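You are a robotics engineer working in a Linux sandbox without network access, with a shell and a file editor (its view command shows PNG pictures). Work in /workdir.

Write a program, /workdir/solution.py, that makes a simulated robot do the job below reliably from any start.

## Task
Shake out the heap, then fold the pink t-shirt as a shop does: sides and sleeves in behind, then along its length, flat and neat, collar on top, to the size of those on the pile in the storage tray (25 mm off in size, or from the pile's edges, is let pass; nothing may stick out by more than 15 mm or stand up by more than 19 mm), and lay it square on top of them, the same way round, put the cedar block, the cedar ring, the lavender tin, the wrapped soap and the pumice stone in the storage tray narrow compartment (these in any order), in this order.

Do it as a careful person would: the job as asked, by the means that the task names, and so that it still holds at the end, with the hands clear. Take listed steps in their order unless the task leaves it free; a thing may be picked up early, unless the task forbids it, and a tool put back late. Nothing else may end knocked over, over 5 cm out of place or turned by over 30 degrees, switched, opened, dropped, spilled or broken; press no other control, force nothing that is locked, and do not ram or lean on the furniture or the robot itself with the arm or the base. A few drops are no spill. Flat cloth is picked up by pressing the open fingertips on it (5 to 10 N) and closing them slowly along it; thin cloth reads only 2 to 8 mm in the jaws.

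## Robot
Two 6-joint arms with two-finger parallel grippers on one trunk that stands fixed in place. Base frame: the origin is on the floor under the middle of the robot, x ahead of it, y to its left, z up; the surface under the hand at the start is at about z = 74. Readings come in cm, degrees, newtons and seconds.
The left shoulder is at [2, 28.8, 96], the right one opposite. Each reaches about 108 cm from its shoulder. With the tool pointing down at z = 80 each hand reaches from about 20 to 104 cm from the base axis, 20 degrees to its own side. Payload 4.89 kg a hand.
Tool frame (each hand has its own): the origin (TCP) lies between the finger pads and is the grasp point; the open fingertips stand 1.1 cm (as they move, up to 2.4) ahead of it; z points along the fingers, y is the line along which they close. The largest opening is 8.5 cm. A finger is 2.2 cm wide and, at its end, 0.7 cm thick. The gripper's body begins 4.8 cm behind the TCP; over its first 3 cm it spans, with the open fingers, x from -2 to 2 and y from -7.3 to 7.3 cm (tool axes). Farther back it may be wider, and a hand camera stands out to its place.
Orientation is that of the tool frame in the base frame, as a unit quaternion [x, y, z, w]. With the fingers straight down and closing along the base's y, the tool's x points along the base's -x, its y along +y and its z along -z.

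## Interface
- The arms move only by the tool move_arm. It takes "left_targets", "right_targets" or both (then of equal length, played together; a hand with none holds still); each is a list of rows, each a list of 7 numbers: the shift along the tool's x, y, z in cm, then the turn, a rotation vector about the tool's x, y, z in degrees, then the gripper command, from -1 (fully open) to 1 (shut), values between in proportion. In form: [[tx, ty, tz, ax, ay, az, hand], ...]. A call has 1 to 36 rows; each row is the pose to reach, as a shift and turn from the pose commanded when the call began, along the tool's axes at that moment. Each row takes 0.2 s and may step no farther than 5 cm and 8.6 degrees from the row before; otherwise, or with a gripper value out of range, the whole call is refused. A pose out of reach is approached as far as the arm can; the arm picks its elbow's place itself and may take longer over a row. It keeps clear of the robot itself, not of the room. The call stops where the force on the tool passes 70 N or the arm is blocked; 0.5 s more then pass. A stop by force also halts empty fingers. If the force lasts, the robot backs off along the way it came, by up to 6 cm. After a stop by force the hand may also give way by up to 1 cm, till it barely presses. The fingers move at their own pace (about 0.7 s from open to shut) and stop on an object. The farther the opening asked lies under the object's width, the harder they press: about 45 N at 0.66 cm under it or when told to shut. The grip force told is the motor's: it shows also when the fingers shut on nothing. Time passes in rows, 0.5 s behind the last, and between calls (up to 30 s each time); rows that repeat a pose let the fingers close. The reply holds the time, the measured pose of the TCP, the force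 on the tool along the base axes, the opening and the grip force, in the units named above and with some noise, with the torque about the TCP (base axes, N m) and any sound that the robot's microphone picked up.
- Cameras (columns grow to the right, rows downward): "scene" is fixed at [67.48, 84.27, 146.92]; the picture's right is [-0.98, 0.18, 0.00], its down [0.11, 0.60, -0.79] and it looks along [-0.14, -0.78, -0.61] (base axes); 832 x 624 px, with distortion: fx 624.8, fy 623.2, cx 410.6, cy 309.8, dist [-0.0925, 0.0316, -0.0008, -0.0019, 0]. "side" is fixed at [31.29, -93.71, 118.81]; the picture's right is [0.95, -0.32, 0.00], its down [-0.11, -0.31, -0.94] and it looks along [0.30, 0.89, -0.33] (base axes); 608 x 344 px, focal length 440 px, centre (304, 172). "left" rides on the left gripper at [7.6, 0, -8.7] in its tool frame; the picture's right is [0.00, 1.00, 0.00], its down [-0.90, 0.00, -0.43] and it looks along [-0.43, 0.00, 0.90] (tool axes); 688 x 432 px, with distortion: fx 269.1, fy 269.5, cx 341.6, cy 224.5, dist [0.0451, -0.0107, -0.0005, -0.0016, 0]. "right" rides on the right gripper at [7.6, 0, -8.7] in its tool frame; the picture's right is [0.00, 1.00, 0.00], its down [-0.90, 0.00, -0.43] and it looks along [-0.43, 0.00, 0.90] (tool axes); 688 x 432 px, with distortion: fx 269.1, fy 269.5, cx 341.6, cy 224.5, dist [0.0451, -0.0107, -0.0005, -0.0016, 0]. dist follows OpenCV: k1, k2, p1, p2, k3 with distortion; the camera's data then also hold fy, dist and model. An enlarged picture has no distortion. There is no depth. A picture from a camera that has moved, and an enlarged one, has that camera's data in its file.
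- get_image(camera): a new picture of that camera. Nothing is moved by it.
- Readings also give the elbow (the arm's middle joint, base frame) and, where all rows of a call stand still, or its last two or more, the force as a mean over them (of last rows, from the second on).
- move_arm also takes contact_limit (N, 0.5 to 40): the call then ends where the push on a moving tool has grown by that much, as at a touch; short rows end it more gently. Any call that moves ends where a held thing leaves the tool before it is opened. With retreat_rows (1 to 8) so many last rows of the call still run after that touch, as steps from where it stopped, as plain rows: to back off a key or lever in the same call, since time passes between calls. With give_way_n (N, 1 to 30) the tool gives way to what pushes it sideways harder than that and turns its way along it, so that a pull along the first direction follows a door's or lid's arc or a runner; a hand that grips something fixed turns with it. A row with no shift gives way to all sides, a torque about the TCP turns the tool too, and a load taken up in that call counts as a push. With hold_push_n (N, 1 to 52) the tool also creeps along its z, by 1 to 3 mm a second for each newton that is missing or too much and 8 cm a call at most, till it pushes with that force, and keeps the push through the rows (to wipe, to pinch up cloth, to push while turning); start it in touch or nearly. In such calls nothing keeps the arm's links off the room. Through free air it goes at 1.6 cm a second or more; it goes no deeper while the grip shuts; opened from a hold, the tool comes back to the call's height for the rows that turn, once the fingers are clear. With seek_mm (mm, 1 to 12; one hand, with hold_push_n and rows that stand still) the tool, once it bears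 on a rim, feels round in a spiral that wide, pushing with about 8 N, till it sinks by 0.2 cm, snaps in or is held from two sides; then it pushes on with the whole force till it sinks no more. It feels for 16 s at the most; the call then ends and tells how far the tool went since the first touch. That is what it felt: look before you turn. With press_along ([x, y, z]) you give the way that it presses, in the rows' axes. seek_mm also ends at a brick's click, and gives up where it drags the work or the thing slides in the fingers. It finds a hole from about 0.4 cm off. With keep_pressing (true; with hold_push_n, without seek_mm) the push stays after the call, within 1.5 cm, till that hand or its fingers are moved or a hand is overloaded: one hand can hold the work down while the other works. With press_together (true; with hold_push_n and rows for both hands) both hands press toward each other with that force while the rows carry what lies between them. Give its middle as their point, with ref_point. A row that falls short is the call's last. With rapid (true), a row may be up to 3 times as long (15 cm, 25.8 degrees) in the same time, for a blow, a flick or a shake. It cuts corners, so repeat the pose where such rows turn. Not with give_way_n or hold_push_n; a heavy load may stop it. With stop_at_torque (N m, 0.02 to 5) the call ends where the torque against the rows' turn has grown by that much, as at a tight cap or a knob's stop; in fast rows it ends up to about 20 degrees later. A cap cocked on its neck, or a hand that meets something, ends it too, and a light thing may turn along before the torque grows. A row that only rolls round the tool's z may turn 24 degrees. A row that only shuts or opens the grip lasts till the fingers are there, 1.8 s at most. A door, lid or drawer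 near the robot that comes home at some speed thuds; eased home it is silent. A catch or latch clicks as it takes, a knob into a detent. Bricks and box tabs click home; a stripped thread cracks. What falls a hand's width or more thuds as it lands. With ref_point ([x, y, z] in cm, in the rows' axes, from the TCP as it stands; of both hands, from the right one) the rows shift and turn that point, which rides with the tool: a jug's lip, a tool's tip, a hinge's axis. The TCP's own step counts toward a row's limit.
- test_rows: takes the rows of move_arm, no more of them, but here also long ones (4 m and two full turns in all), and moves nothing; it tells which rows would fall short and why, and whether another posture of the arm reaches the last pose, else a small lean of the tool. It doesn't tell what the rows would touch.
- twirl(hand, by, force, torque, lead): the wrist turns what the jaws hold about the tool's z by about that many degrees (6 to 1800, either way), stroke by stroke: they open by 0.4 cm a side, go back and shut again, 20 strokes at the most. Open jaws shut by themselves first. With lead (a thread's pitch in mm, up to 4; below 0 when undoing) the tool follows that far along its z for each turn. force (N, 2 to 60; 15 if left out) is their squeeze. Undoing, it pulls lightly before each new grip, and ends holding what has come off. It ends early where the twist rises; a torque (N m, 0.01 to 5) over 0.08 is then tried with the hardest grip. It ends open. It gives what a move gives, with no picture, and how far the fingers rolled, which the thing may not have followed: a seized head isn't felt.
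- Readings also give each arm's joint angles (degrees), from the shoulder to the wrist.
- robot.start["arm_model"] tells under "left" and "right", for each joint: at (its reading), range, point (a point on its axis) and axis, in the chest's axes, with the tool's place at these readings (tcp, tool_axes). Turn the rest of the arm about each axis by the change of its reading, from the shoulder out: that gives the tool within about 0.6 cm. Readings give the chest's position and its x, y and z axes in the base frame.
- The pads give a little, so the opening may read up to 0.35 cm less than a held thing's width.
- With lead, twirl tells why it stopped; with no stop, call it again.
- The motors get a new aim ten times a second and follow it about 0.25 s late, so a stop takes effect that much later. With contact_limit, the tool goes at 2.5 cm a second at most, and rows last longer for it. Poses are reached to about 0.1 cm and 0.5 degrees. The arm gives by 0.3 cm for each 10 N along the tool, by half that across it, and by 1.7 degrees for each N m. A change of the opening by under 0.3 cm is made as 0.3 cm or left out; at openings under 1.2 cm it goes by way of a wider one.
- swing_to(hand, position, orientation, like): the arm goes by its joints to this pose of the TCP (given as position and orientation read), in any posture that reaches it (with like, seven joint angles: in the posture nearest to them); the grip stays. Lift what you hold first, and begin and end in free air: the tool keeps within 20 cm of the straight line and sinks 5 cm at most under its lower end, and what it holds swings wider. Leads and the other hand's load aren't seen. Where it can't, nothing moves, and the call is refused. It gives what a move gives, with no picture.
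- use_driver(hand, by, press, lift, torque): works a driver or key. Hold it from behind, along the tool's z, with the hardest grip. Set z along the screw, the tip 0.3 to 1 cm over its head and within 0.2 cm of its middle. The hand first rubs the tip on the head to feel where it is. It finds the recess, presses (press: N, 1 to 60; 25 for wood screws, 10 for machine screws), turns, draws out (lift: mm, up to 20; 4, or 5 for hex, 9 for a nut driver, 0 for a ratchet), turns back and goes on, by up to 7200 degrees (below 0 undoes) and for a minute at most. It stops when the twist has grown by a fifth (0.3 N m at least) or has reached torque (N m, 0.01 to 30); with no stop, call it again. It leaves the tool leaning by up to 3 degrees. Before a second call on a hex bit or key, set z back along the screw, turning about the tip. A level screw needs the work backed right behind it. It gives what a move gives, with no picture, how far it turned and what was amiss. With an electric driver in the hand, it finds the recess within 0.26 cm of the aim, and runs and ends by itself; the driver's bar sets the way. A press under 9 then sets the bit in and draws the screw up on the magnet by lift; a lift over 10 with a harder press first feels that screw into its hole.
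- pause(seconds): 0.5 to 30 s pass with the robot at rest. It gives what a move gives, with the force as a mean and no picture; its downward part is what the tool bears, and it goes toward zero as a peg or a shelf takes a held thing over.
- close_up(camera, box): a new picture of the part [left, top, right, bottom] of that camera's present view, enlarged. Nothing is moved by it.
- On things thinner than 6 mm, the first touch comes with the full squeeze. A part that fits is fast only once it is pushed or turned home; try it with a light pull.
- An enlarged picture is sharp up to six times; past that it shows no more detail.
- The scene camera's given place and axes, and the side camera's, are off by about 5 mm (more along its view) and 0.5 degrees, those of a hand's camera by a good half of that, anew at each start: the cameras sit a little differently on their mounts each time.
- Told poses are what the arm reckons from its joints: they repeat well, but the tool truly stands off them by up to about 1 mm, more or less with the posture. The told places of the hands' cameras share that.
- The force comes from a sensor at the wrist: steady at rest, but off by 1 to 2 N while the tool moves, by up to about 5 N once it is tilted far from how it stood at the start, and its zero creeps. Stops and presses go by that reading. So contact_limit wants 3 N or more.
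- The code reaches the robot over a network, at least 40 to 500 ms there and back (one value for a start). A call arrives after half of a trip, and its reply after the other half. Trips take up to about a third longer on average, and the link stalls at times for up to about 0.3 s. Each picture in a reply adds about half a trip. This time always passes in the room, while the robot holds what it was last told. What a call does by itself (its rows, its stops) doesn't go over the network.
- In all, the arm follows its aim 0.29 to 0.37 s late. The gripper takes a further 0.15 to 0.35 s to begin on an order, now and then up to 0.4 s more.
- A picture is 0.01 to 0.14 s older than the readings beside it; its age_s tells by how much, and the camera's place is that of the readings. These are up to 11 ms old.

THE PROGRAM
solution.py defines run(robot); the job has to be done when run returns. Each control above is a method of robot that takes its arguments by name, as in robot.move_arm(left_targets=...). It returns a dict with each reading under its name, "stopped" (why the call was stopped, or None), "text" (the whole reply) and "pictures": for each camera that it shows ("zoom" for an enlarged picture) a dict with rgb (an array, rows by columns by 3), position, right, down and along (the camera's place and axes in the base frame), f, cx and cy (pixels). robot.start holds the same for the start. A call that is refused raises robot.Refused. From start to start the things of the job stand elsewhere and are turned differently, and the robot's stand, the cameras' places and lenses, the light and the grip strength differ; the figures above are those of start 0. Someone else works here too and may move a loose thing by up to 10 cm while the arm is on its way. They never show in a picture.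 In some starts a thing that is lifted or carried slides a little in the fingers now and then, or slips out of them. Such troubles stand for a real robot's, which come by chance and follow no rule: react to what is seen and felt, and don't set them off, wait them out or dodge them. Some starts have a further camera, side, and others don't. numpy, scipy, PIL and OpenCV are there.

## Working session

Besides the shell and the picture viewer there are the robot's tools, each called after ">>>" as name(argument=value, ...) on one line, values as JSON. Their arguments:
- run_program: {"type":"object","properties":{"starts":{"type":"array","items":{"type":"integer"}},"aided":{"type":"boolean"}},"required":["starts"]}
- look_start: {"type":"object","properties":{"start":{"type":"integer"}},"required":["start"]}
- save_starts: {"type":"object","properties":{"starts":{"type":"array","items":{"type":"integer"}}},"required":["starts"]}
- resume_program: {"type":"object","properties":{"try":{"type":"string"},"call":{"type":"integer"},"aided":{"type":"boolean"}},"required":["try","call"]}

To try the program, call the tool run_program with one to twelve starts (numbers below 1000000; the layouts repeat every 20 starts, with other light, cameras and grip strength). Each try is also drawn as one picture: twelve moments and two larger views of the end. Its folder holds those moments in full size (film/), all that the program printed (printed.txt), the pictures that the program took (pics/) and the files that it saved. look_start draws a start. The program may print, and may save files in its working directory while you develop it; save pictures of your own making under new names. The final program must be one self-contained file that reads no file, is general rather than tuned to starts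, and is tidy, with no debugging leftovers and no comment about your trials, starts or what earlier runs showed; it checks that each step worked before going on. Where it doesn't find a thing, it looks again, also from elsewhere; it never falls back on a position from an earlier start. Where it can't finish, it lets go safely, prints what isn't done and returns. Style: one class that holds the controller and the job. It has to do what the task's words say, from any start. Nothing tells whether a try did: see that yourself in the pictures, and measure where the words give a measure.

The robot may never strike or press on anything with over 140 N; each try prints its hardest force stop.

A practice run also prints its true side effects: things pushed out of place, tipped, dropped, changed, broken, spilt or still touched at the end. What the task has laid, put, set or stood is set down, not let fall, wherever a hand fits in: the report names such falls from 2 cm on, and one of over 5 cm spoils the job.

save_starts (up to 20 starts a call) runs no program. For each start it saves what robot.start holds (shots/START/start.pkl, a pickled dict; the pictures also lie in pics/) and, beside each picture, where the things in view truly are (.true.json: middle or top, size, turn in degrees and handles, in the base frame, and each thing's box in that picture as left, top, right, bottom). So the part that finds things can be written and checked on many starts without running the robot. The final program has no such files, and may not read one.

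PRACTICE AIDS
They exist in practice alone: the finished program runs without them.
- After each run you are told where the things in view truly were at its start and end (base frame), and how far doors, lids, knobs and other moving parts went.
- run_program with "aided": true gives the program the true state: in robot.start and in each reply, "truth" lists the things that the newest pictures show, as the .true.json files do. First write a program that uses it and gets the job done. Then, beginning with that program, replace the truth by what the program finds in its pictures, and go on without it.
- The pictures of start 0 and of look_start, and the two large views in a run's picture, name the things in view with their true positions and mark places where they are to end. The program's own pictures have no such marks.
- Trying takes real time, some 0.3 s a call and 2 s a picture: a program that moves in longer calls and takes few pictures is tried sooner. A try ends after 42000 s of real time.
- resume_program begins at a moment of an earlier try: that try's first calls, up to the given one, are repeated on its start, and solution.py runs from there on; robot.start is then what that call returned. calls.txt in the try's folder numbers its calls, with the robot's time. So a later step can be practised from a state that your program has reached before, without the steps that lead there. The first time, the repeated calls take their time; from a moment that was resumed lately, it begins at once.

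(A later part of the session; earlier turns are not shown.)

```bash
            except RuntimeError as trouble:
                print("moving the tub:", trouble)
            self.holding.clear()
            self.move({"open": {"left": 4.5}}, {"left": self.shifted("left", [0, 0, 14]), "pace": 3.0}, may_stop=True)
        raise RuntimeError("the clothes tub could not be moved")

    def clear_tub(self, y):
        """Stand the tub along the far edge of the table, out of the shirt's way."""
        if self.tub is None:
            return
        if self.tub_home is None:
            self.find_tub()
            self.tub_home = self.tub.copy()
        self.move_tub(np.array([self.far - TUB_SIZE[0] / 2 - 0.5, y, 180.0]))

    # ---------------------------------------------------------------- handling cloth

    def cloth_in(self, pictures, z=TABLE + 0.4):
        """The shirt's mask over the free table, and the grid that it lies on."""
        points = self.grid((self.near - 8, self.far), (self.tray_edge - 14, self.left_edge + 8))
        tones = self.tones(pictures, points, z)
        free = (points[..., 0] > self.near + 0.5) & (points[..., 1] < self.left_edge - 0.5)
        free &= ~self.within(self.tray, TRAY_SIZE, points, 2.0)
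        if self.tub is not None:
            free &= ~self.within(self.tub, TUB_SIZE, points, 7.0)
        pink = self.coloured(tones, "pink") & ~self.within(self.pile, self.pile_size, points, 4.0)
        for patch in self.patches(pink | (self.coloured(tones, "pinkish") & free), smooth=5):
            if pink[patch].mean() > 0.3 and patch.sum() > 500:
                return patch, points
        return None, points

    def view_cloth(self):
        """Look down on the free table with both hands; gives the shirt's mask, its grid and the pictures."""
        for x, height in ((self.near + 30, 54), (self.near + 22, 60), (self.near + 40, 50)):
            self.travel(**{hand: self.camera_over(hand, (x, self.middle + 27 * SIDE[hand]), height) for hand in SIDE})
            pictures = {hand: self.photo(hand) for hand in SIDE}
            mask, points = self.cloth_in(pictures.values())
            if mask is not None:
                return mask, points, pictures
        raise RuntimeError("the shirt is not found on the table")

    def pinch(self, spots, opening, surface=TABLE):
        """Press the open fingertips on the cloth and shut them along it. spots gives xy and yaw by hand."""
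        def at(height):
            return {hand: self.pose(hand, xy, surface + height, yaw, level=True) for hand, (xy, yaw) in spots.items()}

        def gape(width):
            return {"open": dict.fromkeys(spots, width)}

        self.move({**at(11), **gape(opening), "pace": SWIFT}, at(2.5), {**at(0.5), "pace": 1.0})
        self.move({**gape(1.5), "rows": 3}, gape(SHUT), hold_push_n=7)
        self.holding |= set(spots)
        if any(self.width(hand) < 0.1 for hand in spots):
            raise RuntimeError("the fingers did not catch the cloth")

    def release(self, hands, opening=4.0):
        """Open the fingers and draw them back off the cloth."""
        self.holding -= set(hands)
        back = {hand: self.shifted(hand, -5 * self.now(hand)[1][:, 2]) for hand in hands}
        up = {hand: self.shifted(hand, [0, 0, 9], back[hand]) for hand in hands}
        self.move({"open": dict.fromkeys(hands, opening)}, {**back, "pace": 2.5}, up)

    def let_go(self):
        """After a trouble: set down what is still held, over the free table, and lift the hands."""
        held = [hand for hand in self.holding if self.width(hand) >= 0.1]
        self.holding.clear()
        legs = [{hand: self.shifted(hand, [0, 0, max(0.0, TABLE + 25 - self.now(hand)[0][2])]) for hand in SIDE}]
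        if held:
            spots = {hand: (self.near + 28, self.middle + 16 * SIDE[hand] * (len(held) - 1)) for hand in held}
            legs.append({hand: self.pose(hand, spots[hand], TABLE + 60) if hand in held else self.rest(hand)
                         for hand in SIDE})
            legs.append({hand: self.pose(hand, spots[hand], TABLE + 12) for hand in held})
        self.move(*legs, may_stop=True)
        self.release(SIDE, OPEN)

    def shake(self, poses):
        """Legs that shake what hangs from these poses."""
        low = {hand: self.shifted(hand, [0, 0, -9], pose) for hand, pose in poses.items()}
        return [{**pose, "pace": 10.0} for pose in (low, poses, low, poses)] + [{"rows": 2}]

    @staticmethod
    def tip_of(cloth, remoteness):
        """The spot to pinch just inside the most remote tip of the cloth, and the way that this tip points."""
        tip = cloth[remoteness > remoteness.max() - 0.4].mean(0)
        way = tip - cloth[np.linalg.norm(cloth - tip, axis=1) < 7].mean(0)
        way /= max(np.linalg.norm(way), 1e-6)
        return tip - 2.8 * way, way

    # ---------------------------------------------------------------- shaking out

    def grab_heap(self, centre):
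        """Take the top fold of the heap; gives the hand that has it."""
        hand = "left" if centre[1] > self.middle - 25 else "right"
        pictures = []
        for side in (-4.5, 4.5):
            self.travel(**{hand: self.camera_over(hand, centre + [side, 3 * SIDE[hand]], 48, back=9.5),
                           OTHER[hand]: self.rest(OTHER[hand])})
            pictures.append(self.photo(hand))
        top, height = self.heap_top(pictures, centre)
        if height < TABLE + 5.5:
            self.pinch({hand: (top, None)}, 6.0, max(TABLE, height - 1.5))
            return hand
        self.move({hand: self.pose(hand, top, height + 4), "open": {hand: 5.0}, "pace": SWIFT},
                  {hand: self.pose(hand, top, height - 4.5), "pace": 3.0}, {"open": {hand: SHUT}})
        self.holding.add(hand)
        return hand

    def heap_top(self, pictures, centre):
        points = self.grid(centre[0] + np.array([-20, 20]), centre[1] + np.array([-20, 20]))
        heights, scores = self.relief(pictures, points, np.arange(TABLE, TABLE + 20, 0.5), 6)
        sure = (scores > 0.6) & ~self.within(self.pile, self.pile_size, points, 2.0)
        cloth = np.all([self.coloured(self.tones([picture], points, heights), "pinkish") for picture in pictures], 0)
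        heights = cv2.medianBlur((4 * (heights - TABLE) * (sure & cloth)).astype("u1"), 15) / 4
        merit = cv2.GaussianBlur(heights + 3.0 * cloth, (0, 0), 8)
        best = np.unravel_index(merit.argmax(), merit.shape)
        if not cloth[best]:
            raise RuntimeError("the top of the heap is not found")
        return points[best], TABLE + heights[best]

    def take_lowest(self, hand, shake):
        """Let the shirt hang from a hand, trail its lowest tip out on the table, and pinch that with the other."""
        other, side = OTHER[hand], SIDE[hand]
        x, y = max(self.near + 24, 46), self.middle + 2 - 6 * side
        high = {hand: self.pose(hand, (x, y), TABLE + 80)}
        self.holding.discard(other)
        self.move({"open": {other: OPEN}, hand: self.shifted(hand, [0, 0, 3]), "rows": 2},
                  {hand: self.shifted(hand, [0, 0, 22]), other: self.rest(other), "pace": 6.0},
                  {**high, "pace": 7.0}, *(self.shake(high) if shake else [{"rows": 3}]))
        self.move({hand: self.pose(hand, (x, y + 20 * side), TABLE + 46), "pace": 6.0},
                  {hand: self.pose(hand, (x, y + 44 * side), TABLE + 16),
                   other: self.camera_over(other, (x, y - 6 * side), 48), "pace": 6.0}, {})
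        mask, points = self.cloth_in([self.photo(other)])
        if mask is None:
            raise RuntimeError("the shirt's lowest tip is not found")
        cloth, held = points[mask], self.now(hand)[0][:2]
        cloth = cloth[(held[1] - cloth[:, 1]) * side > 3]
        if len(cloth) < 100:
            raise RuntimeError("the shirt did not trail out on the table")
        spot, way = self.tip_of(cloth, np.linalg.norm(cloth - held, axis=1))
        yaw = INWARD[other] + np.clip(self.wrap(self.bearing(way) - INWARD[other], 180), -50, 50)
        self.pinch({other: (spot, yaw)}, 6.0)
        return other

    def both_at(self, x, ys, z, skew=None):
        return {hand: self.pose(hand, (x + (skew or {}).get(hand, 0.0), ys[hand]), z) for hand in SIDE}

    def stretch(self, most):
        """Draw the hands apart until the cloth between them is taut; gives how far apart to carry it."""
        self.move({**{hand: self.shifted(hand, [0, most / 2 * SIDE[hand], 0]) for hand in SIDE}, "pace": 0.5},
                  contact_limit=3.5, may_stop=True)
        return self.now("left")[0][1] - self.now("right")[0][1] - 1.0

    def lay_diagonal(self):
        """Hold the shirt out between a hem corner and the opposite sleeve, and lay it down away from the robot."""
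        start, end = max(self.near - 1, 21), self.near + 48
        ys = {hand: self.middle + 30 * SIDE[hand] for hand in SIDE}
        self.move({hand: self.shifted(hand, [0, 0, 10]) for hand in SIDE},
                  {**self.both_at(start + 12, ys, TABLE + 52), "pace": 6.0})
        span = min(self.stretch(16), self.left_edge - self.tray_edge - 7)
        ys = {hand: self.middle + span / 2 * SIDE[hand] for hand in SIDE}
        high = self.both_at(start + 12, ys, TABLE + 58)
        self.move(high, *self.shake(high), self.both_at(start, ys, TABLE + 48), self.both_at(start + 3, ys, TABLE + 40),
                  self.both_at(end - 6, ys, TABLE + 6), {**self.both_at(end, ys, TABLE + 1.5), "pace": 3.0})
        self.release(SIDE)

    def lay_flat(self, hem, upper, upper_width):
        """Pick the shirt up by a hem corner and by a spot above it on the same side, and lay it toward the robot."""
        hem_hand = "left" if hem[1] > upper[1] else "right"
        upper_hand, toward_hem = OTHER[hem_hand], SIDE[hem_hand]
        spots = {hem_hand: hem, upper_hand: upper}
        yaw = self.bearing(spots["left"] - spots["right"])
        self.pinch({"left": (spots["left"], yaw - 180), "right": (spots["right"], yaw)}, 5.0)

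        def line(span):
            return {hem_hand: self.middle + 30 * toward_hem, upper_hand: self.middle + (30 - span) * toward_hem}

        end = max(self.near + 4, 26)
        skew = {upper_hand: (22 - upper_width) / 2}
        raised = {hand: self.pose(hand, spots[hand], TABLE + 25, yaw - 90 - 90 * SIDE[hand]) for hand in SIDE}
        ys = line(np.linalg.norm(hem - upper))
        self.move({**raised, "pace": 6.0}, {**self.both_at(end + 50, ys, TABLE + 68, skew), "pace": 6.0})
        ys = line(self.stretch(8))
        self.move(self.both_at(end + 57, ys, TABLE + 64, skew), {"rows": 2},
                  self.both_at(end + 52, ys, TABLE + 47, skew), self.both_at(end + 29, ys, TABLE + 26, skew),
                  self.both_at(end + 6, ys, TABLE + 6, skew), {**self.both_at(end, ys, TABLE + 1.5, skew), "pace": 3.0})
        self.release(SIDE)

    @staticmethod
    def mirrored(line):
        return [(along, -across) for along, across in reversed(line)]

    def match_diagonal(self, mask, points):
        """If the shirt lies folded on its diagonal: the spots to pinch at its hem corner and its free shoulder."""
        cloth = points[mask]
        line = [(62.8, -4.5), NAPE, COLLAR_BEND, COLLAR_TIP, NECK, SHOULDER, SLEEVE_TIP, CUFF]
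        matches = []
        for side, half in ((1, line), (-1, self.mirrored(line))):
            outline = self.outline(half)
            shoulder = np.multiply(SHOULDER, (1, side))
            outline[:, :2] -= shoulder
            guess = np.array([np.percentile(cloth[:, 0], 1), cloth[:, 1].mean(), 138.0 * side])
            place, misses = self.fit(mask, points, outline, guess, 18, 28)
            place[:2] = self.to_world(place, -shoulder)
            corner = self.to_world(place, np.multiply(HEM_CORNER, (1, side)))
            hem, _ = self.tip_of(cloth, -side * cloth[:, 1])
            cost = np.minimum(np.abs(misses), 3).mean() + 0.06 * max(np.linalg.norm(hem - corner) - 6, 0)
            matches.append((cost, side, place, hem))
        cost, side, place, hem = min(matches, key=lambda match: match[0])
        if cost > 1.0 or len(cloth) / 16 < 1350:
            return None
        return hem, self.inset(mask, points, self.to_world(place, np.multiply((56.0, 20.0), (1, side))))

    @staticmethod
    def inset(mask, points, spot, margin=2.2):
        """The point nearest to spot that lies well on the cloth."""
        inner = points[cv2.distanceTransform(mask.astype("u1"), cv2.DIST_L2, 5) * 0.25 > margin]
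        return inner[np.linalg.norm(inner - spot, axis=1).argmin()]

    def match_flat(self, mask, points):
        """Where the shirt's body lies (the middle of its hem), and how far its hem, shoulders and sides miss."""
        parts = [[(0.0, 18.0), (0.0, -18.0)], [NAPE, COLLAR_BEND, COLLAR_TIP, NECK, (59.5, 18.0)],
                 [(30.0, 23.8), (4.0, 24.0)]]
        outline = self.outline(parts[0], parts[1], self.mirrored(parts[1]), parts[2], self.mirrored(parts[2]))
        outline[:, 0] -= 32
        fits = [self.fit(mask, points, outline, np.array([*points[mask].mean(0), yaw]), 9, 16) for yaw in (90, -90)]
        place, misses = min(fits, key=lambda fit: np.minimum(np.abs(fit[1]), 3).mean())
        place[:2] = self.to_world(place, (-32, 0))
        far_side = outline[:, 1] * np.sign(place[2]) < -23
        groups = outline[:, 0] < -30, outline[:, 0] > 25, far_side
        return place, [np.percentile(np.abs(misses[group]), 85) for group in groups]

    def front_is_up(self, place, pictures):
        """Whether the deep front neckline shows."""
        return self.neckline(place, pictures) > 0.03

    def neckline(self, place, pictures):
        hand = "left" if place[2] > 0 else "right"
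        corners = self.to_world(place, [(along, across) for along in (44, 68) for across in (-14, 14)])
        picture = self.enlarged(hand, pictures[hand], corners, TABLE)
        local = self.grid((49, 61), (-5, 5), 0.1)
        local[..., 0] += local[..., 1] ** 2 / 15
        light = self.tones([picture], self.to_world(place, local), TABLE + 0.4)[..., 2]
        profile = cv2.GaussianBlur(np.nan_to_num(light, nan=np.nanmean(light)).mean(1)[:, None], (0, 0), 1.5)[:, 0]
        dips = np.minimum(profile[:-16], profile[16:]) - profile[8:-8]
        return dips[25:80].max()

    def shake_out(self):
        """Bring the shirt from however it lies to flat and face up; gives its place."""
        for _ in range(8):
            mask, points, pictures = self.view_cloth()
            area = mask.sum() / 16
            place, misses = self.match_flat(mask, points)
            if area > 2400 and sorted(misses)[1] < 2.5:
                if max(misses) < 1.6 and self.front_is_up(place, pictures):
                    return place, mask, points
                far = (1, -np.sign(place[2]))
                hem, upper = (self.inset(mask, points, self.to_world(place, np.multiply(spot, far)))
                              for spot in ((2.0, 21.5), self.sleeve_hold))
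                self.lay_flat(hem, upper, abs(self.to_local(place, upper)[1]))
                continue
            spots = self.match_diagonal(mask, points)
            if spots is not None:
                if spots[0][1] < spots[1][1] and self.tub is not None and self.tub[1] > self.middle:
                    self.travel(right=self.rest("right"))
                    self.clear_tub(self.middle - 10)
                    continue
                self.lay_flat(*spots, 21.0)
                continue
            hand = self.grab_heap(points[mask].mean(0))
            self.take_lowest(self.take_lowest(hand, shake=True), shake=False)
            self.lay_diagonal()
        raise RuntimeError("the shirt does not come to lie flat")

    # ---------------------------------------------------------------- folding

    def tuck(self, place, mask, points, across, slope=0.0):
        """Fold everything beyond a line along the shirt in behind it."""
        local = self.to_local(place, points[mask])
        on_line = local[np.abs(local[:, 1] - across - slope * (local[:, 0] - 32)) < 2.0, 0]
        ends = np.array([on_line.min() + 2.5, on_line.max() - 3.5])
        spots = self.to_world(place, np.column_stack([ends, across + slope * (ends - 32)]))
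        spots = dict(zip(("right", "left"), spots[np.argsort(spots[:, 1])]))
        yaw = self.bearing(spots["left"] - spots["right"])
        yaws = {"left": yaw - 180, "right": yaw}
        out = self.heading(place[2] + 90) * np.sign(across)
        self.pinch({hand: (spots[hand], yaws[hand]) for hand in SIDE}, self.ridge_opening)

        def at(outward, height, lean=0.0):
            return {hand: self.pose(hand, spots[hand] + out * outward + 0.6 * SIDE[hand] * self.heading(yaw),
                                    TABLE + height, yaws[hand], -out * lean) for hand in SIDE}

        lift, drag, lean = self.tuck_lift, self.tuck_drag, self.tuck_lean
        self.move({**at(-2, 3), "pace": 2.0}, at(1 - lift, lift, lean), {"rows": 2})
        self.move({**at(-8, 8, lean), "pace": 3.0}, {**at(drag - 3, 3, lean), "pace": 2.0},
                  {**at(drag, 1.2, lean), "pace": GENTLE})
        self.release(SIDE, 3.0)

    def edges(self, place, mask, points):
        """The strip's two long edges in the shirt's frame, at stations along it."""
        local = self.to_local(place, points[mask])
        stations = np.arange(local[:, 0].min() + 3, local[:, 0].max() - 7, 2.0)
        slices = [local[np.abs(local[:, 0] - station) < 0.5, 1] for station in stations]
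        if len(stations) < 20 or min(map(len, slices)) == 0:
            raise RuntimeError("the folded shirt has lost its shape")
        return stations, {-1: np.array([s.min() for s in slices]), 1: np.array([s.max() for s in slices])}

    def fold_sides(self, place, mask, points):
        """Fold both sides and sleeves in behind; gives the place of the strip's collar end, and its width."""
        width, far = self.pile_size[1], int(-np.sign(place[2]))
        self.tuck(place, mask, points, far * width / 2)
        mask, points, _ = self.view_cloth()
        stations, edges = self.edges(place, mask, points)
        slope, middle = np.polyfit(stations - 32, edges[far], 1)
        if np.abs(edges[far] - middle - slope * (stations - 32)).max() > 3:
            raise RuntimeError("the first side did not fold in cleanly")
        self.tuck(place, mask, points, middle - far * (width + self.tuck_allowance), slope)
        mask, points, _ = self.view_cloth()
        stations, edges = self.edges(place, mask, points)
        slope, middle = np.polyfit(stations, (edges[1] + edges[-1]) / 2, 1)
        strip = np.array([*self.to_world(place, (0, middle)), place[2] + np.degrees(np.arctan(slope))])
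        strip[:2] = self.to_world(strip, (self.to_local(strip, points[mask])[:, 0].max(), 0))
        widths = edges[1] - edges[-1]
        if np.abs(widths - width).max() > 6:
            raise RuntimeError("the sides did not fold to the pile's width")
        return strip, np.median(widths)

    def lay_on_pile(self, strip, width):
        """Pick the strip up along its last fold, and lay it on the pile collar first with the hem end behind."""
        length, half = self.pile_size[0], width / 2 - 3.0
        crease = self.to_world(strip, (-length - 0.5, 0))
        collar = self.heading(strip[2])
        yaw = self.wrap(strip[2] + 90, 180)

        def at(centre, angle, z, spread=0.3, lean=0.0):
            across = self.heading(angle + 90) * (half + spread)
            return {hand: self.pose(hand, centre + across * SIDE[hand], z, yaw + angle - strip[2],
                                    lean * self.heading(angle)) for hand in SIDE}

        self.pinch({hand: (pose[0][:2], yaw) for hand, pose in at(crease, strip[2], TABLE, 0.0).items()},
                   self.ridge_opening, TABLE + 0.4)
        ahead = self.heading(self.pile[2])
        fold = self.pile[:2] - ahead * (length / 2 - 2.0)
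        hang, drag = length - 2.0, 3.0
        start, end, high = crease + collar * 10, fold + ahead * (hang + drag), PILE_TOP + hang + 4
        legs = [{**at(start, strip[2], TABLE + 14), "pace": 3.0}, at(start, strip[2], high)]
        for part in np.sin(np.linspace(0, np.pi / 2, 19)[1:]) ** 2:
            legs.append({**at(start + (end - start) * part, strip[2] + (self.pile[2] - strip[2]) * part, high),
                         "pace": 2 * SWIFT})
        self.move(*legs, {"rows": 3})
        legs = [{**at(end, self.pile[2], PILE_TOP + hang + 0.5), "pace": 2.0}]
        for left in np.linspace(1, 0, 17)[1:]:
            legs.append(at(fold + ahead * (hang + drag) * left, self.pile[2], PILE_TOP + 1.5 + (hang - 1.5) * left,
                           lean=self.tuck_lean * (1 - left)))
        self.move(*legs)
        self.release(SIDE, 3.0)
        self.move({"left": self.pose("left", (48, self.middle), TABLE + 30, 0.0),
                   "right": self.pose("right", self.pile[:2], TABLE + 30, 0.0), "pace": SWIFT})
        self.travel(left=self.rest("left"))

    def do_shirt(self):
        for _ in range(3):
            try:
                place, mask, points = self.shake_out()
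                strip, width = self.fold_sides(place, mask, points)
                self.find_tray()
                self.lay_on_pile(strip, width)
                return True
            except RuntimeError as trouble:
                print("folding the shirt:", trouble)
                self.let_go()
        return False

    # ---------------------------------------------------------------- the small things

    @property
    def compartment(self):
        return np.array([*self.to_world(self.tray, (0, COMPARTMENT_OFFSET)), self.tray[2]])

    def spot_thing(self, name, picture, centre, reach, slack):
        """The place of a thing within reach of centre, its yaw along its length, and the level that it stands on."""
        colour, length, width, height = THINGS[name]
        points = self.grid(centre[0] + np.array([-reach, reach]), centre[1] + np.array([-reach, reach]), 0.1)
        tones = self.tones([picture], points, BOARD_TOP + height)
        mask = self.coloured(tones, colour) & (points[..., 0] > self.near) & (points[..., 0] < self.far)
        found = []
        for patch in self.patches(mask, smooth=9 if colour == "cedar" else 19, close=5):
            place, size = self.box_around(points[patch])
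            if size[1] > size[0]:
                place[2], size = place[2] + 90, size[::-1]
            miss = np.abs(size - (length, width)).max()
            if miss < slack and patch.sum() * 0.01 > 0.62 * size.prod():
                around = self.within(place, size, points, 1.5) & ~self.within(place, size, points, 0.5)
                foot = BOARD_TOP if self.coloured(tones, "slate")[around].mean() > 0.3 else TABLE
                found.append((miss, place, foot))
        return min(found, key=lambda thing: thing[0])[1:] if found else None

    def find_thing(self, name):
        """Search for a thing from above, then look at it closely."""
        beyond = self.to_world(self.tray, (TRAY_SIZE[0] / 2 + 10, 0))
        for centre in (beyond + [0, 4], beyond + [0, 22], beyond - [0, 16], self.compartment[:2], self.tray[:2]):
            self.travel(right=self.camera_over("right", centre, 38, back=9.5))
            seen = self.spot_thing(name, self.photo("right"), centre, 24, 1.4)
            if seen is None:
                continue
            self.travel(right=self.camera_over("right", seen[0][:2], 23))
            seen = self.spot_thing(name, self.photo("right"), seen[0][:2], 8, 0.8)
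            if seen is not None:
                return seen
        raise RuntimeError(f"the {name} is not found")

    def stowed(self, place):
        return self.within(self.compartment, COMPARTMENT_SIZE, place[:2], -1.2)

    def carry_thing(self, name, place, foot, slot):
        """Take a thing by its ends and set it down lengthwise in the compartment."""
        _, length, width, _ = THINGS[name]
        ahead = self.compartment[2] + 90
        yaw = ahead if length == width else self.wrap(place[2] + 90, 180, 45)
        depth = 0.5 - 5.7 + np.sqrt(5.7 ** 2 - (length / 2 - 0.54) ** 2)  # fingers held apart reach less far

        def at(xy, height, angle):
            return self.pose("right", xy, height + depth, angle, level=True)

        self.move({"right": at(place, foot + 5, yaw), "open": {"right": min(length + 2.0, OPEN)}, "pace": SWIFT}, {})
        self.move({"right": at(place, foot, yaw), "pace": 0.5}, contact_limit=8)
        self.move({"open": {"right": length - 0.45}}, {"rows": 2})
        if self.width("right") < length - 0.41 or self.readings["right_grip_force"] < 5:
            raise RuntimeError(f"the fingers did not get hold of the {name}")
        clear = TRAY_RIM + 2.5
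        entry = self.to_world(self.compartment, (COMPARTMENT_SIZE[0] / 2 + 7, 0))
        goal = self.to_world(self.compartment, (slot, 0))
        self.move({"right": at(place, clear, yaw), "pace": GENTLE}, {"right": at(entry, clear, ahead), "pace": 3.5},
                  {"right": at(goal, clear, ahead), "pace": 3.5}, {})
        if self.readings["right_grip_force"] < 5:
            raise RuntimeError(f"the {name} has slipped out of the fingers")
        self.move({"right": at(goal, TRAY_FLOOR + 1.0, ahead), "pace": 0.5},
                  {"right": at(goal, TRAY_FLOOR - 0.1, ahead), "pace": 0.15}, contact_limit=5, may_stop=True)
        self.move({"open": {"right": length + 0.7}}, {"right": at(goal, clear + 3, ahead), "pace": GENTLE})

    def stow(self, name, slot):
        for attempt in range(5):
            try:
                place, foot = self.find_thing(name)
                if self.stowed(place):
                    return True
                self.carry_thing(name, place, foot, slot)
                goal = self.to_world(self.compartment, (slot, 0))
                self.travel(right=self.camera_over("right", goal, 25))
                seen = self.spot_thing(name, self.photo("right"), goal, 8, 1.2)
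                if seen is not None and self.stowed(seen[0]):
                    return True
            except RuntimeError as trouble:
                print(f"putting the {name} away:", trouble)
                self.move({"open": {"right": THINGS[name][1] + 1.0}},
                          {"right": self.shifted("right", [0, 0, 8]), "pace": GENTLE}, may_stop=True)
        return False

    def do_things(self):
        """Fill the compartment from its near end; gives the things that are not in it."""
        self.find_tray()
        gap = (COMPARTMENT_SIZE[0] - sum(thing[1] for thing in THINGS.values())) / (len(THINGS) + 1)
        edge, missing = -COMPARTMENT_SIZE[0] / 2, []
        for name, (_, length, _, _) in THINGS.items():
            if not self.stow(name, edge + gap + length / 2):
                missing.append(name)
            edge += gap + length
        return missing

    # ---------------------------------------------------------------- the job

    def run(self):
        self.survey()
        self.clear_tub(self.left_edge - TUB_SIZE[1] / 2 - 8)
        self.do_shirt()
        self.do_things()
        self.travel(right=self.rest("right"))
        if self.tub_home is not None:
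            self.move_tub(self.tub_home)
        self.travel(left=self.rest("left"))


def run(robot):
    ShirtJob(robot).run()
E
cat > /tmp/t2.py <<'E'
import sys,time; sys.path.insert(0,'dev')
from surv import *
import main; from main import *
class Rb: start={}
for i,T,P in surveys():
    j=ShirtJob(Rb); D={k:j.develop(v) for k,v in P.items()}; x0,y1=TABLE[i%20] if 0 else __import__('surv').TABLE[i%20]
    pics=[D[k] for k in('AL','AR','BL') if k in D]
    t=time.time(); ok=j.read_survey(pics,j.grid((5,125),(-100,85),.5))
    s=f'{i} {ok} {time.time()-t:.1f}s edges {j.near-x0:.1f} {j.far-x0-80:.1f} {j.left_edge-y1:.1f} tub0 {None if j.tub is None else j.tub.round()[:2]}'
    if 'BR' in D:
        j.travel=lambda **k:None; j.photo=lambda h:D['BR']; j.find_tray()
        e=lambda a,t,k=90:np.r_[a[:2]-t['centre'][:2],j.wrap(a[2]-t['yaw'],k)].round(1)
        s+=f" pile {e(j.pile,T['folded pink t-shirt77'])} {j.pile_size.round(1)} tray {e(j.tray,T['storage tray'])}"
        j.photo=lambda h:D['CL']; j.find_tub()
        if 'clothes tub' in T: s+=f" tub {e(j.tub,T['clothes tub'],180)}"
        t=time.time(); c=np.array(T['pink t-shirt']['centre'][:2]); top,h=j.heap_top([D['DL'],D['EL']],c); s+=f' heap {(top-c).round(1)} {h} {time.time()-t:.1f}s'
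        s+='\n     '
        for n in THINGS:
            r=j.spot_thing(n,D['ER'],D['ER']['position'][:2],24,1.4); s+=f' {n[-5:]} '+(str(e(r[0],T[n],180))+str(r[1]) if r else 'NONE')
    print(s)
E
python3 /tmp/t2.py
```

```text
0 True 0.1s edges 1.0 0.0 0.0 tub0 [58. 33.] pile [-0.5 -0.6  0.2] [35.9 28.3] tray [-0.1 -0.3 -1. ] tub [0.3 0.  0.2] heap [ 6.5 16. ] 90.5 0.3s
      block [-0.  -0.3  0.4]74.8  soap [-0.  -0.2 -0.8]74.8 stone [-0.  -0.1  0.4]74.8  ring [  0.1  -0.3 -86. ]74.8 r tin NONE
1 True 0.1s edges 0.5 0.0 0.0 tub0 [62. 40.] pile [ 0.1 -0.2  1.8] [36.  28.4] tray [ 0.6 -0.2 -0.3] tub [-0.1  0.5  0.5] heap [12.2 16. ] 90.5 0.3s
      block [ 0.5 -0.2  1.5]74.8  soap [ 0.7 -0.   4. ]74.8 stone [ 0.7  0.4 -2.5]74.8  ring [  0.5  -0.  -78. ]74.8 r tin [  0.5   0.1 -87.9]74.8
12 True 0.1s edges 0.5 0.0 -0.5 tub0 [73. 27.] pile [-0.7  0.2  0.9] [35.8 28.2] tray [-0.2  0.2 -0. ] tub [-0.1  0.1  0.6] heap [1.5 0.5] 87.5 0.3s
      block [-0.2 -0.  -0.2]74.8  soap [-0.1  0.3  0.4]74.8 stone [-0.   0.7 -4. ]74.8  ring [-0.3  0.3 60.3]74.8 r tin NONE
19 True 0.1s edges 0.5 0.0 -0.5 tub0 [62. 23.] pile [-0.6  0.1 -0.3] [37.2 28.5] tray [ 0.1 -0.1  1. ] tub [-0.  -0.1  0.2] heap [-2.2 -0.3] 87.5 0.3s
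      block [ 0.1 -0.   2.3]74.8  soap [ 0.2 -0.   0.4]74.8 stone [ 0.1  0.2 -4. ]74.8  ring [  0.2   0.  -86. ]74.8 r tin NONE
2 True 0.1s edges 0.5 1.0 -0.5 tub0 [84. 32.]
5 True 0.1s edges 0.5 0.0 -1.0 tub0 [62. 34.] pile [0.1 0.1 0.2] [35.6 28. ] tray [ 0.4 -0.   0.6] tub [-0.  -0.3  0.4] heap [-2.2 -0.5] 87.5 0.3s
      block [ 0.4 -0.2  0.8]74.8  soap [ 0.3 -0.  -0.4]74.8 stone NONE  ring [  0.2   0.1 -41. ]74.8 r tin [  0.2  -0.1 -86. ]74.8
16 True 0.1s edges 0.5 0.0 -0.5 tub0 [65. 47.] pile [-1.1  0.1  0.1] [36.7 28. ] tray [-0.4  0.1  0.1] tub [-0.2 -0.   0.1] heap [2.  0.2] 87.5 0.3s
      block [-0.2 -0.  -0.2]74.8  soap [-0.2  0.1  0.3]74.8 stone [-0.3  0.6 -4. ]74.8  ring [ -0.4   0.2 -86. ]74.8 r tin NONE
27 True 0.1s edges 0.5 0.0 -1.0 tub0 [60. 21.] pile [-0.2  0.   1. ] [35.6 27.8] tray [ 0.2  0.  -0.1] tub [ 0.  -0.2  0.1] heap [-2.2 -0.3] 87.5 0.3s
      block [ 0.4 -0.4 -0.8]74.8  soap [ 0.5 -0.1  0.1]74.8 stone [ 0.4  0.7 -1.3]74.8  ring [  0.2   0.2 -75.6]74.8 r tin NONE
33 True 0.1s edges 1.0 0.5 0.0 tub0 [73. 34.] pile [-0.8 -0.3  0.9] [37.1 28.7] tray [ 0.  -0.4 -0.3] tub [0.4 0.1 0.2] heap [2.2 1. ] 87.5 0.3s
      block [ 0.  -0.4  1. ]74.8  soap [ 0.  -0.3  0.1]74.8 stone [-0.   0.3 -4. ]74.8  ring [-0.  -0.2  4. ]74.8 r tin NONE
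4 True 0.1s edges 0.5 0.0 -0.5 tub0 [77. 32.] pile [-0.5  1.1  0. ] [37. 30.] tray [ 0.1  0.1 -0.4] tub [-0.  -0.2 -0.2] heap [2.5 0.5] 87.5 0.3s
      block [ 0.1 -0.1  1.7]74.8  soap [ 0.2  0.1 -0.3]74.8 stone [ 0.1  0.7 -4. ]74.8  ring [  0.1   0.1 -86. ]74.8 r tin [  0.    0.2 -86. ]74.8
48 True 0.1s edges 0.0 -0.5 -1.0 tub0 [76. 32.]
9 True 0.1s edges 0.5 0.0 -6.0 tub0 [82. 44.]
```

```bash
cd /workdir; ls dev runs | head -100
```

```text
dev:
base.py
col.py
kin.py
main.py
mock.py
o.png
o2.png
p1.py
p2.py
p3.py
p4.py
scenes0.png
scenes1.png
scenes2.png
scenes3.png
surv.py
truth.py
vis.py

runs:
002_start0
003_start11
003_start13
003_start14
003_start15
003_start17
003_start18
003_start19
003_start2
003_start3
003_start4
003_start6
003_start7
004_start0
004_start10
004_start15
004_start3
004_start7
004_start8
005_start0
005_start1
005_start12
005_start19
005_start2
005_start5
006_start16
006_start27
006_start33
006_start4
006_start48
006_start9
```

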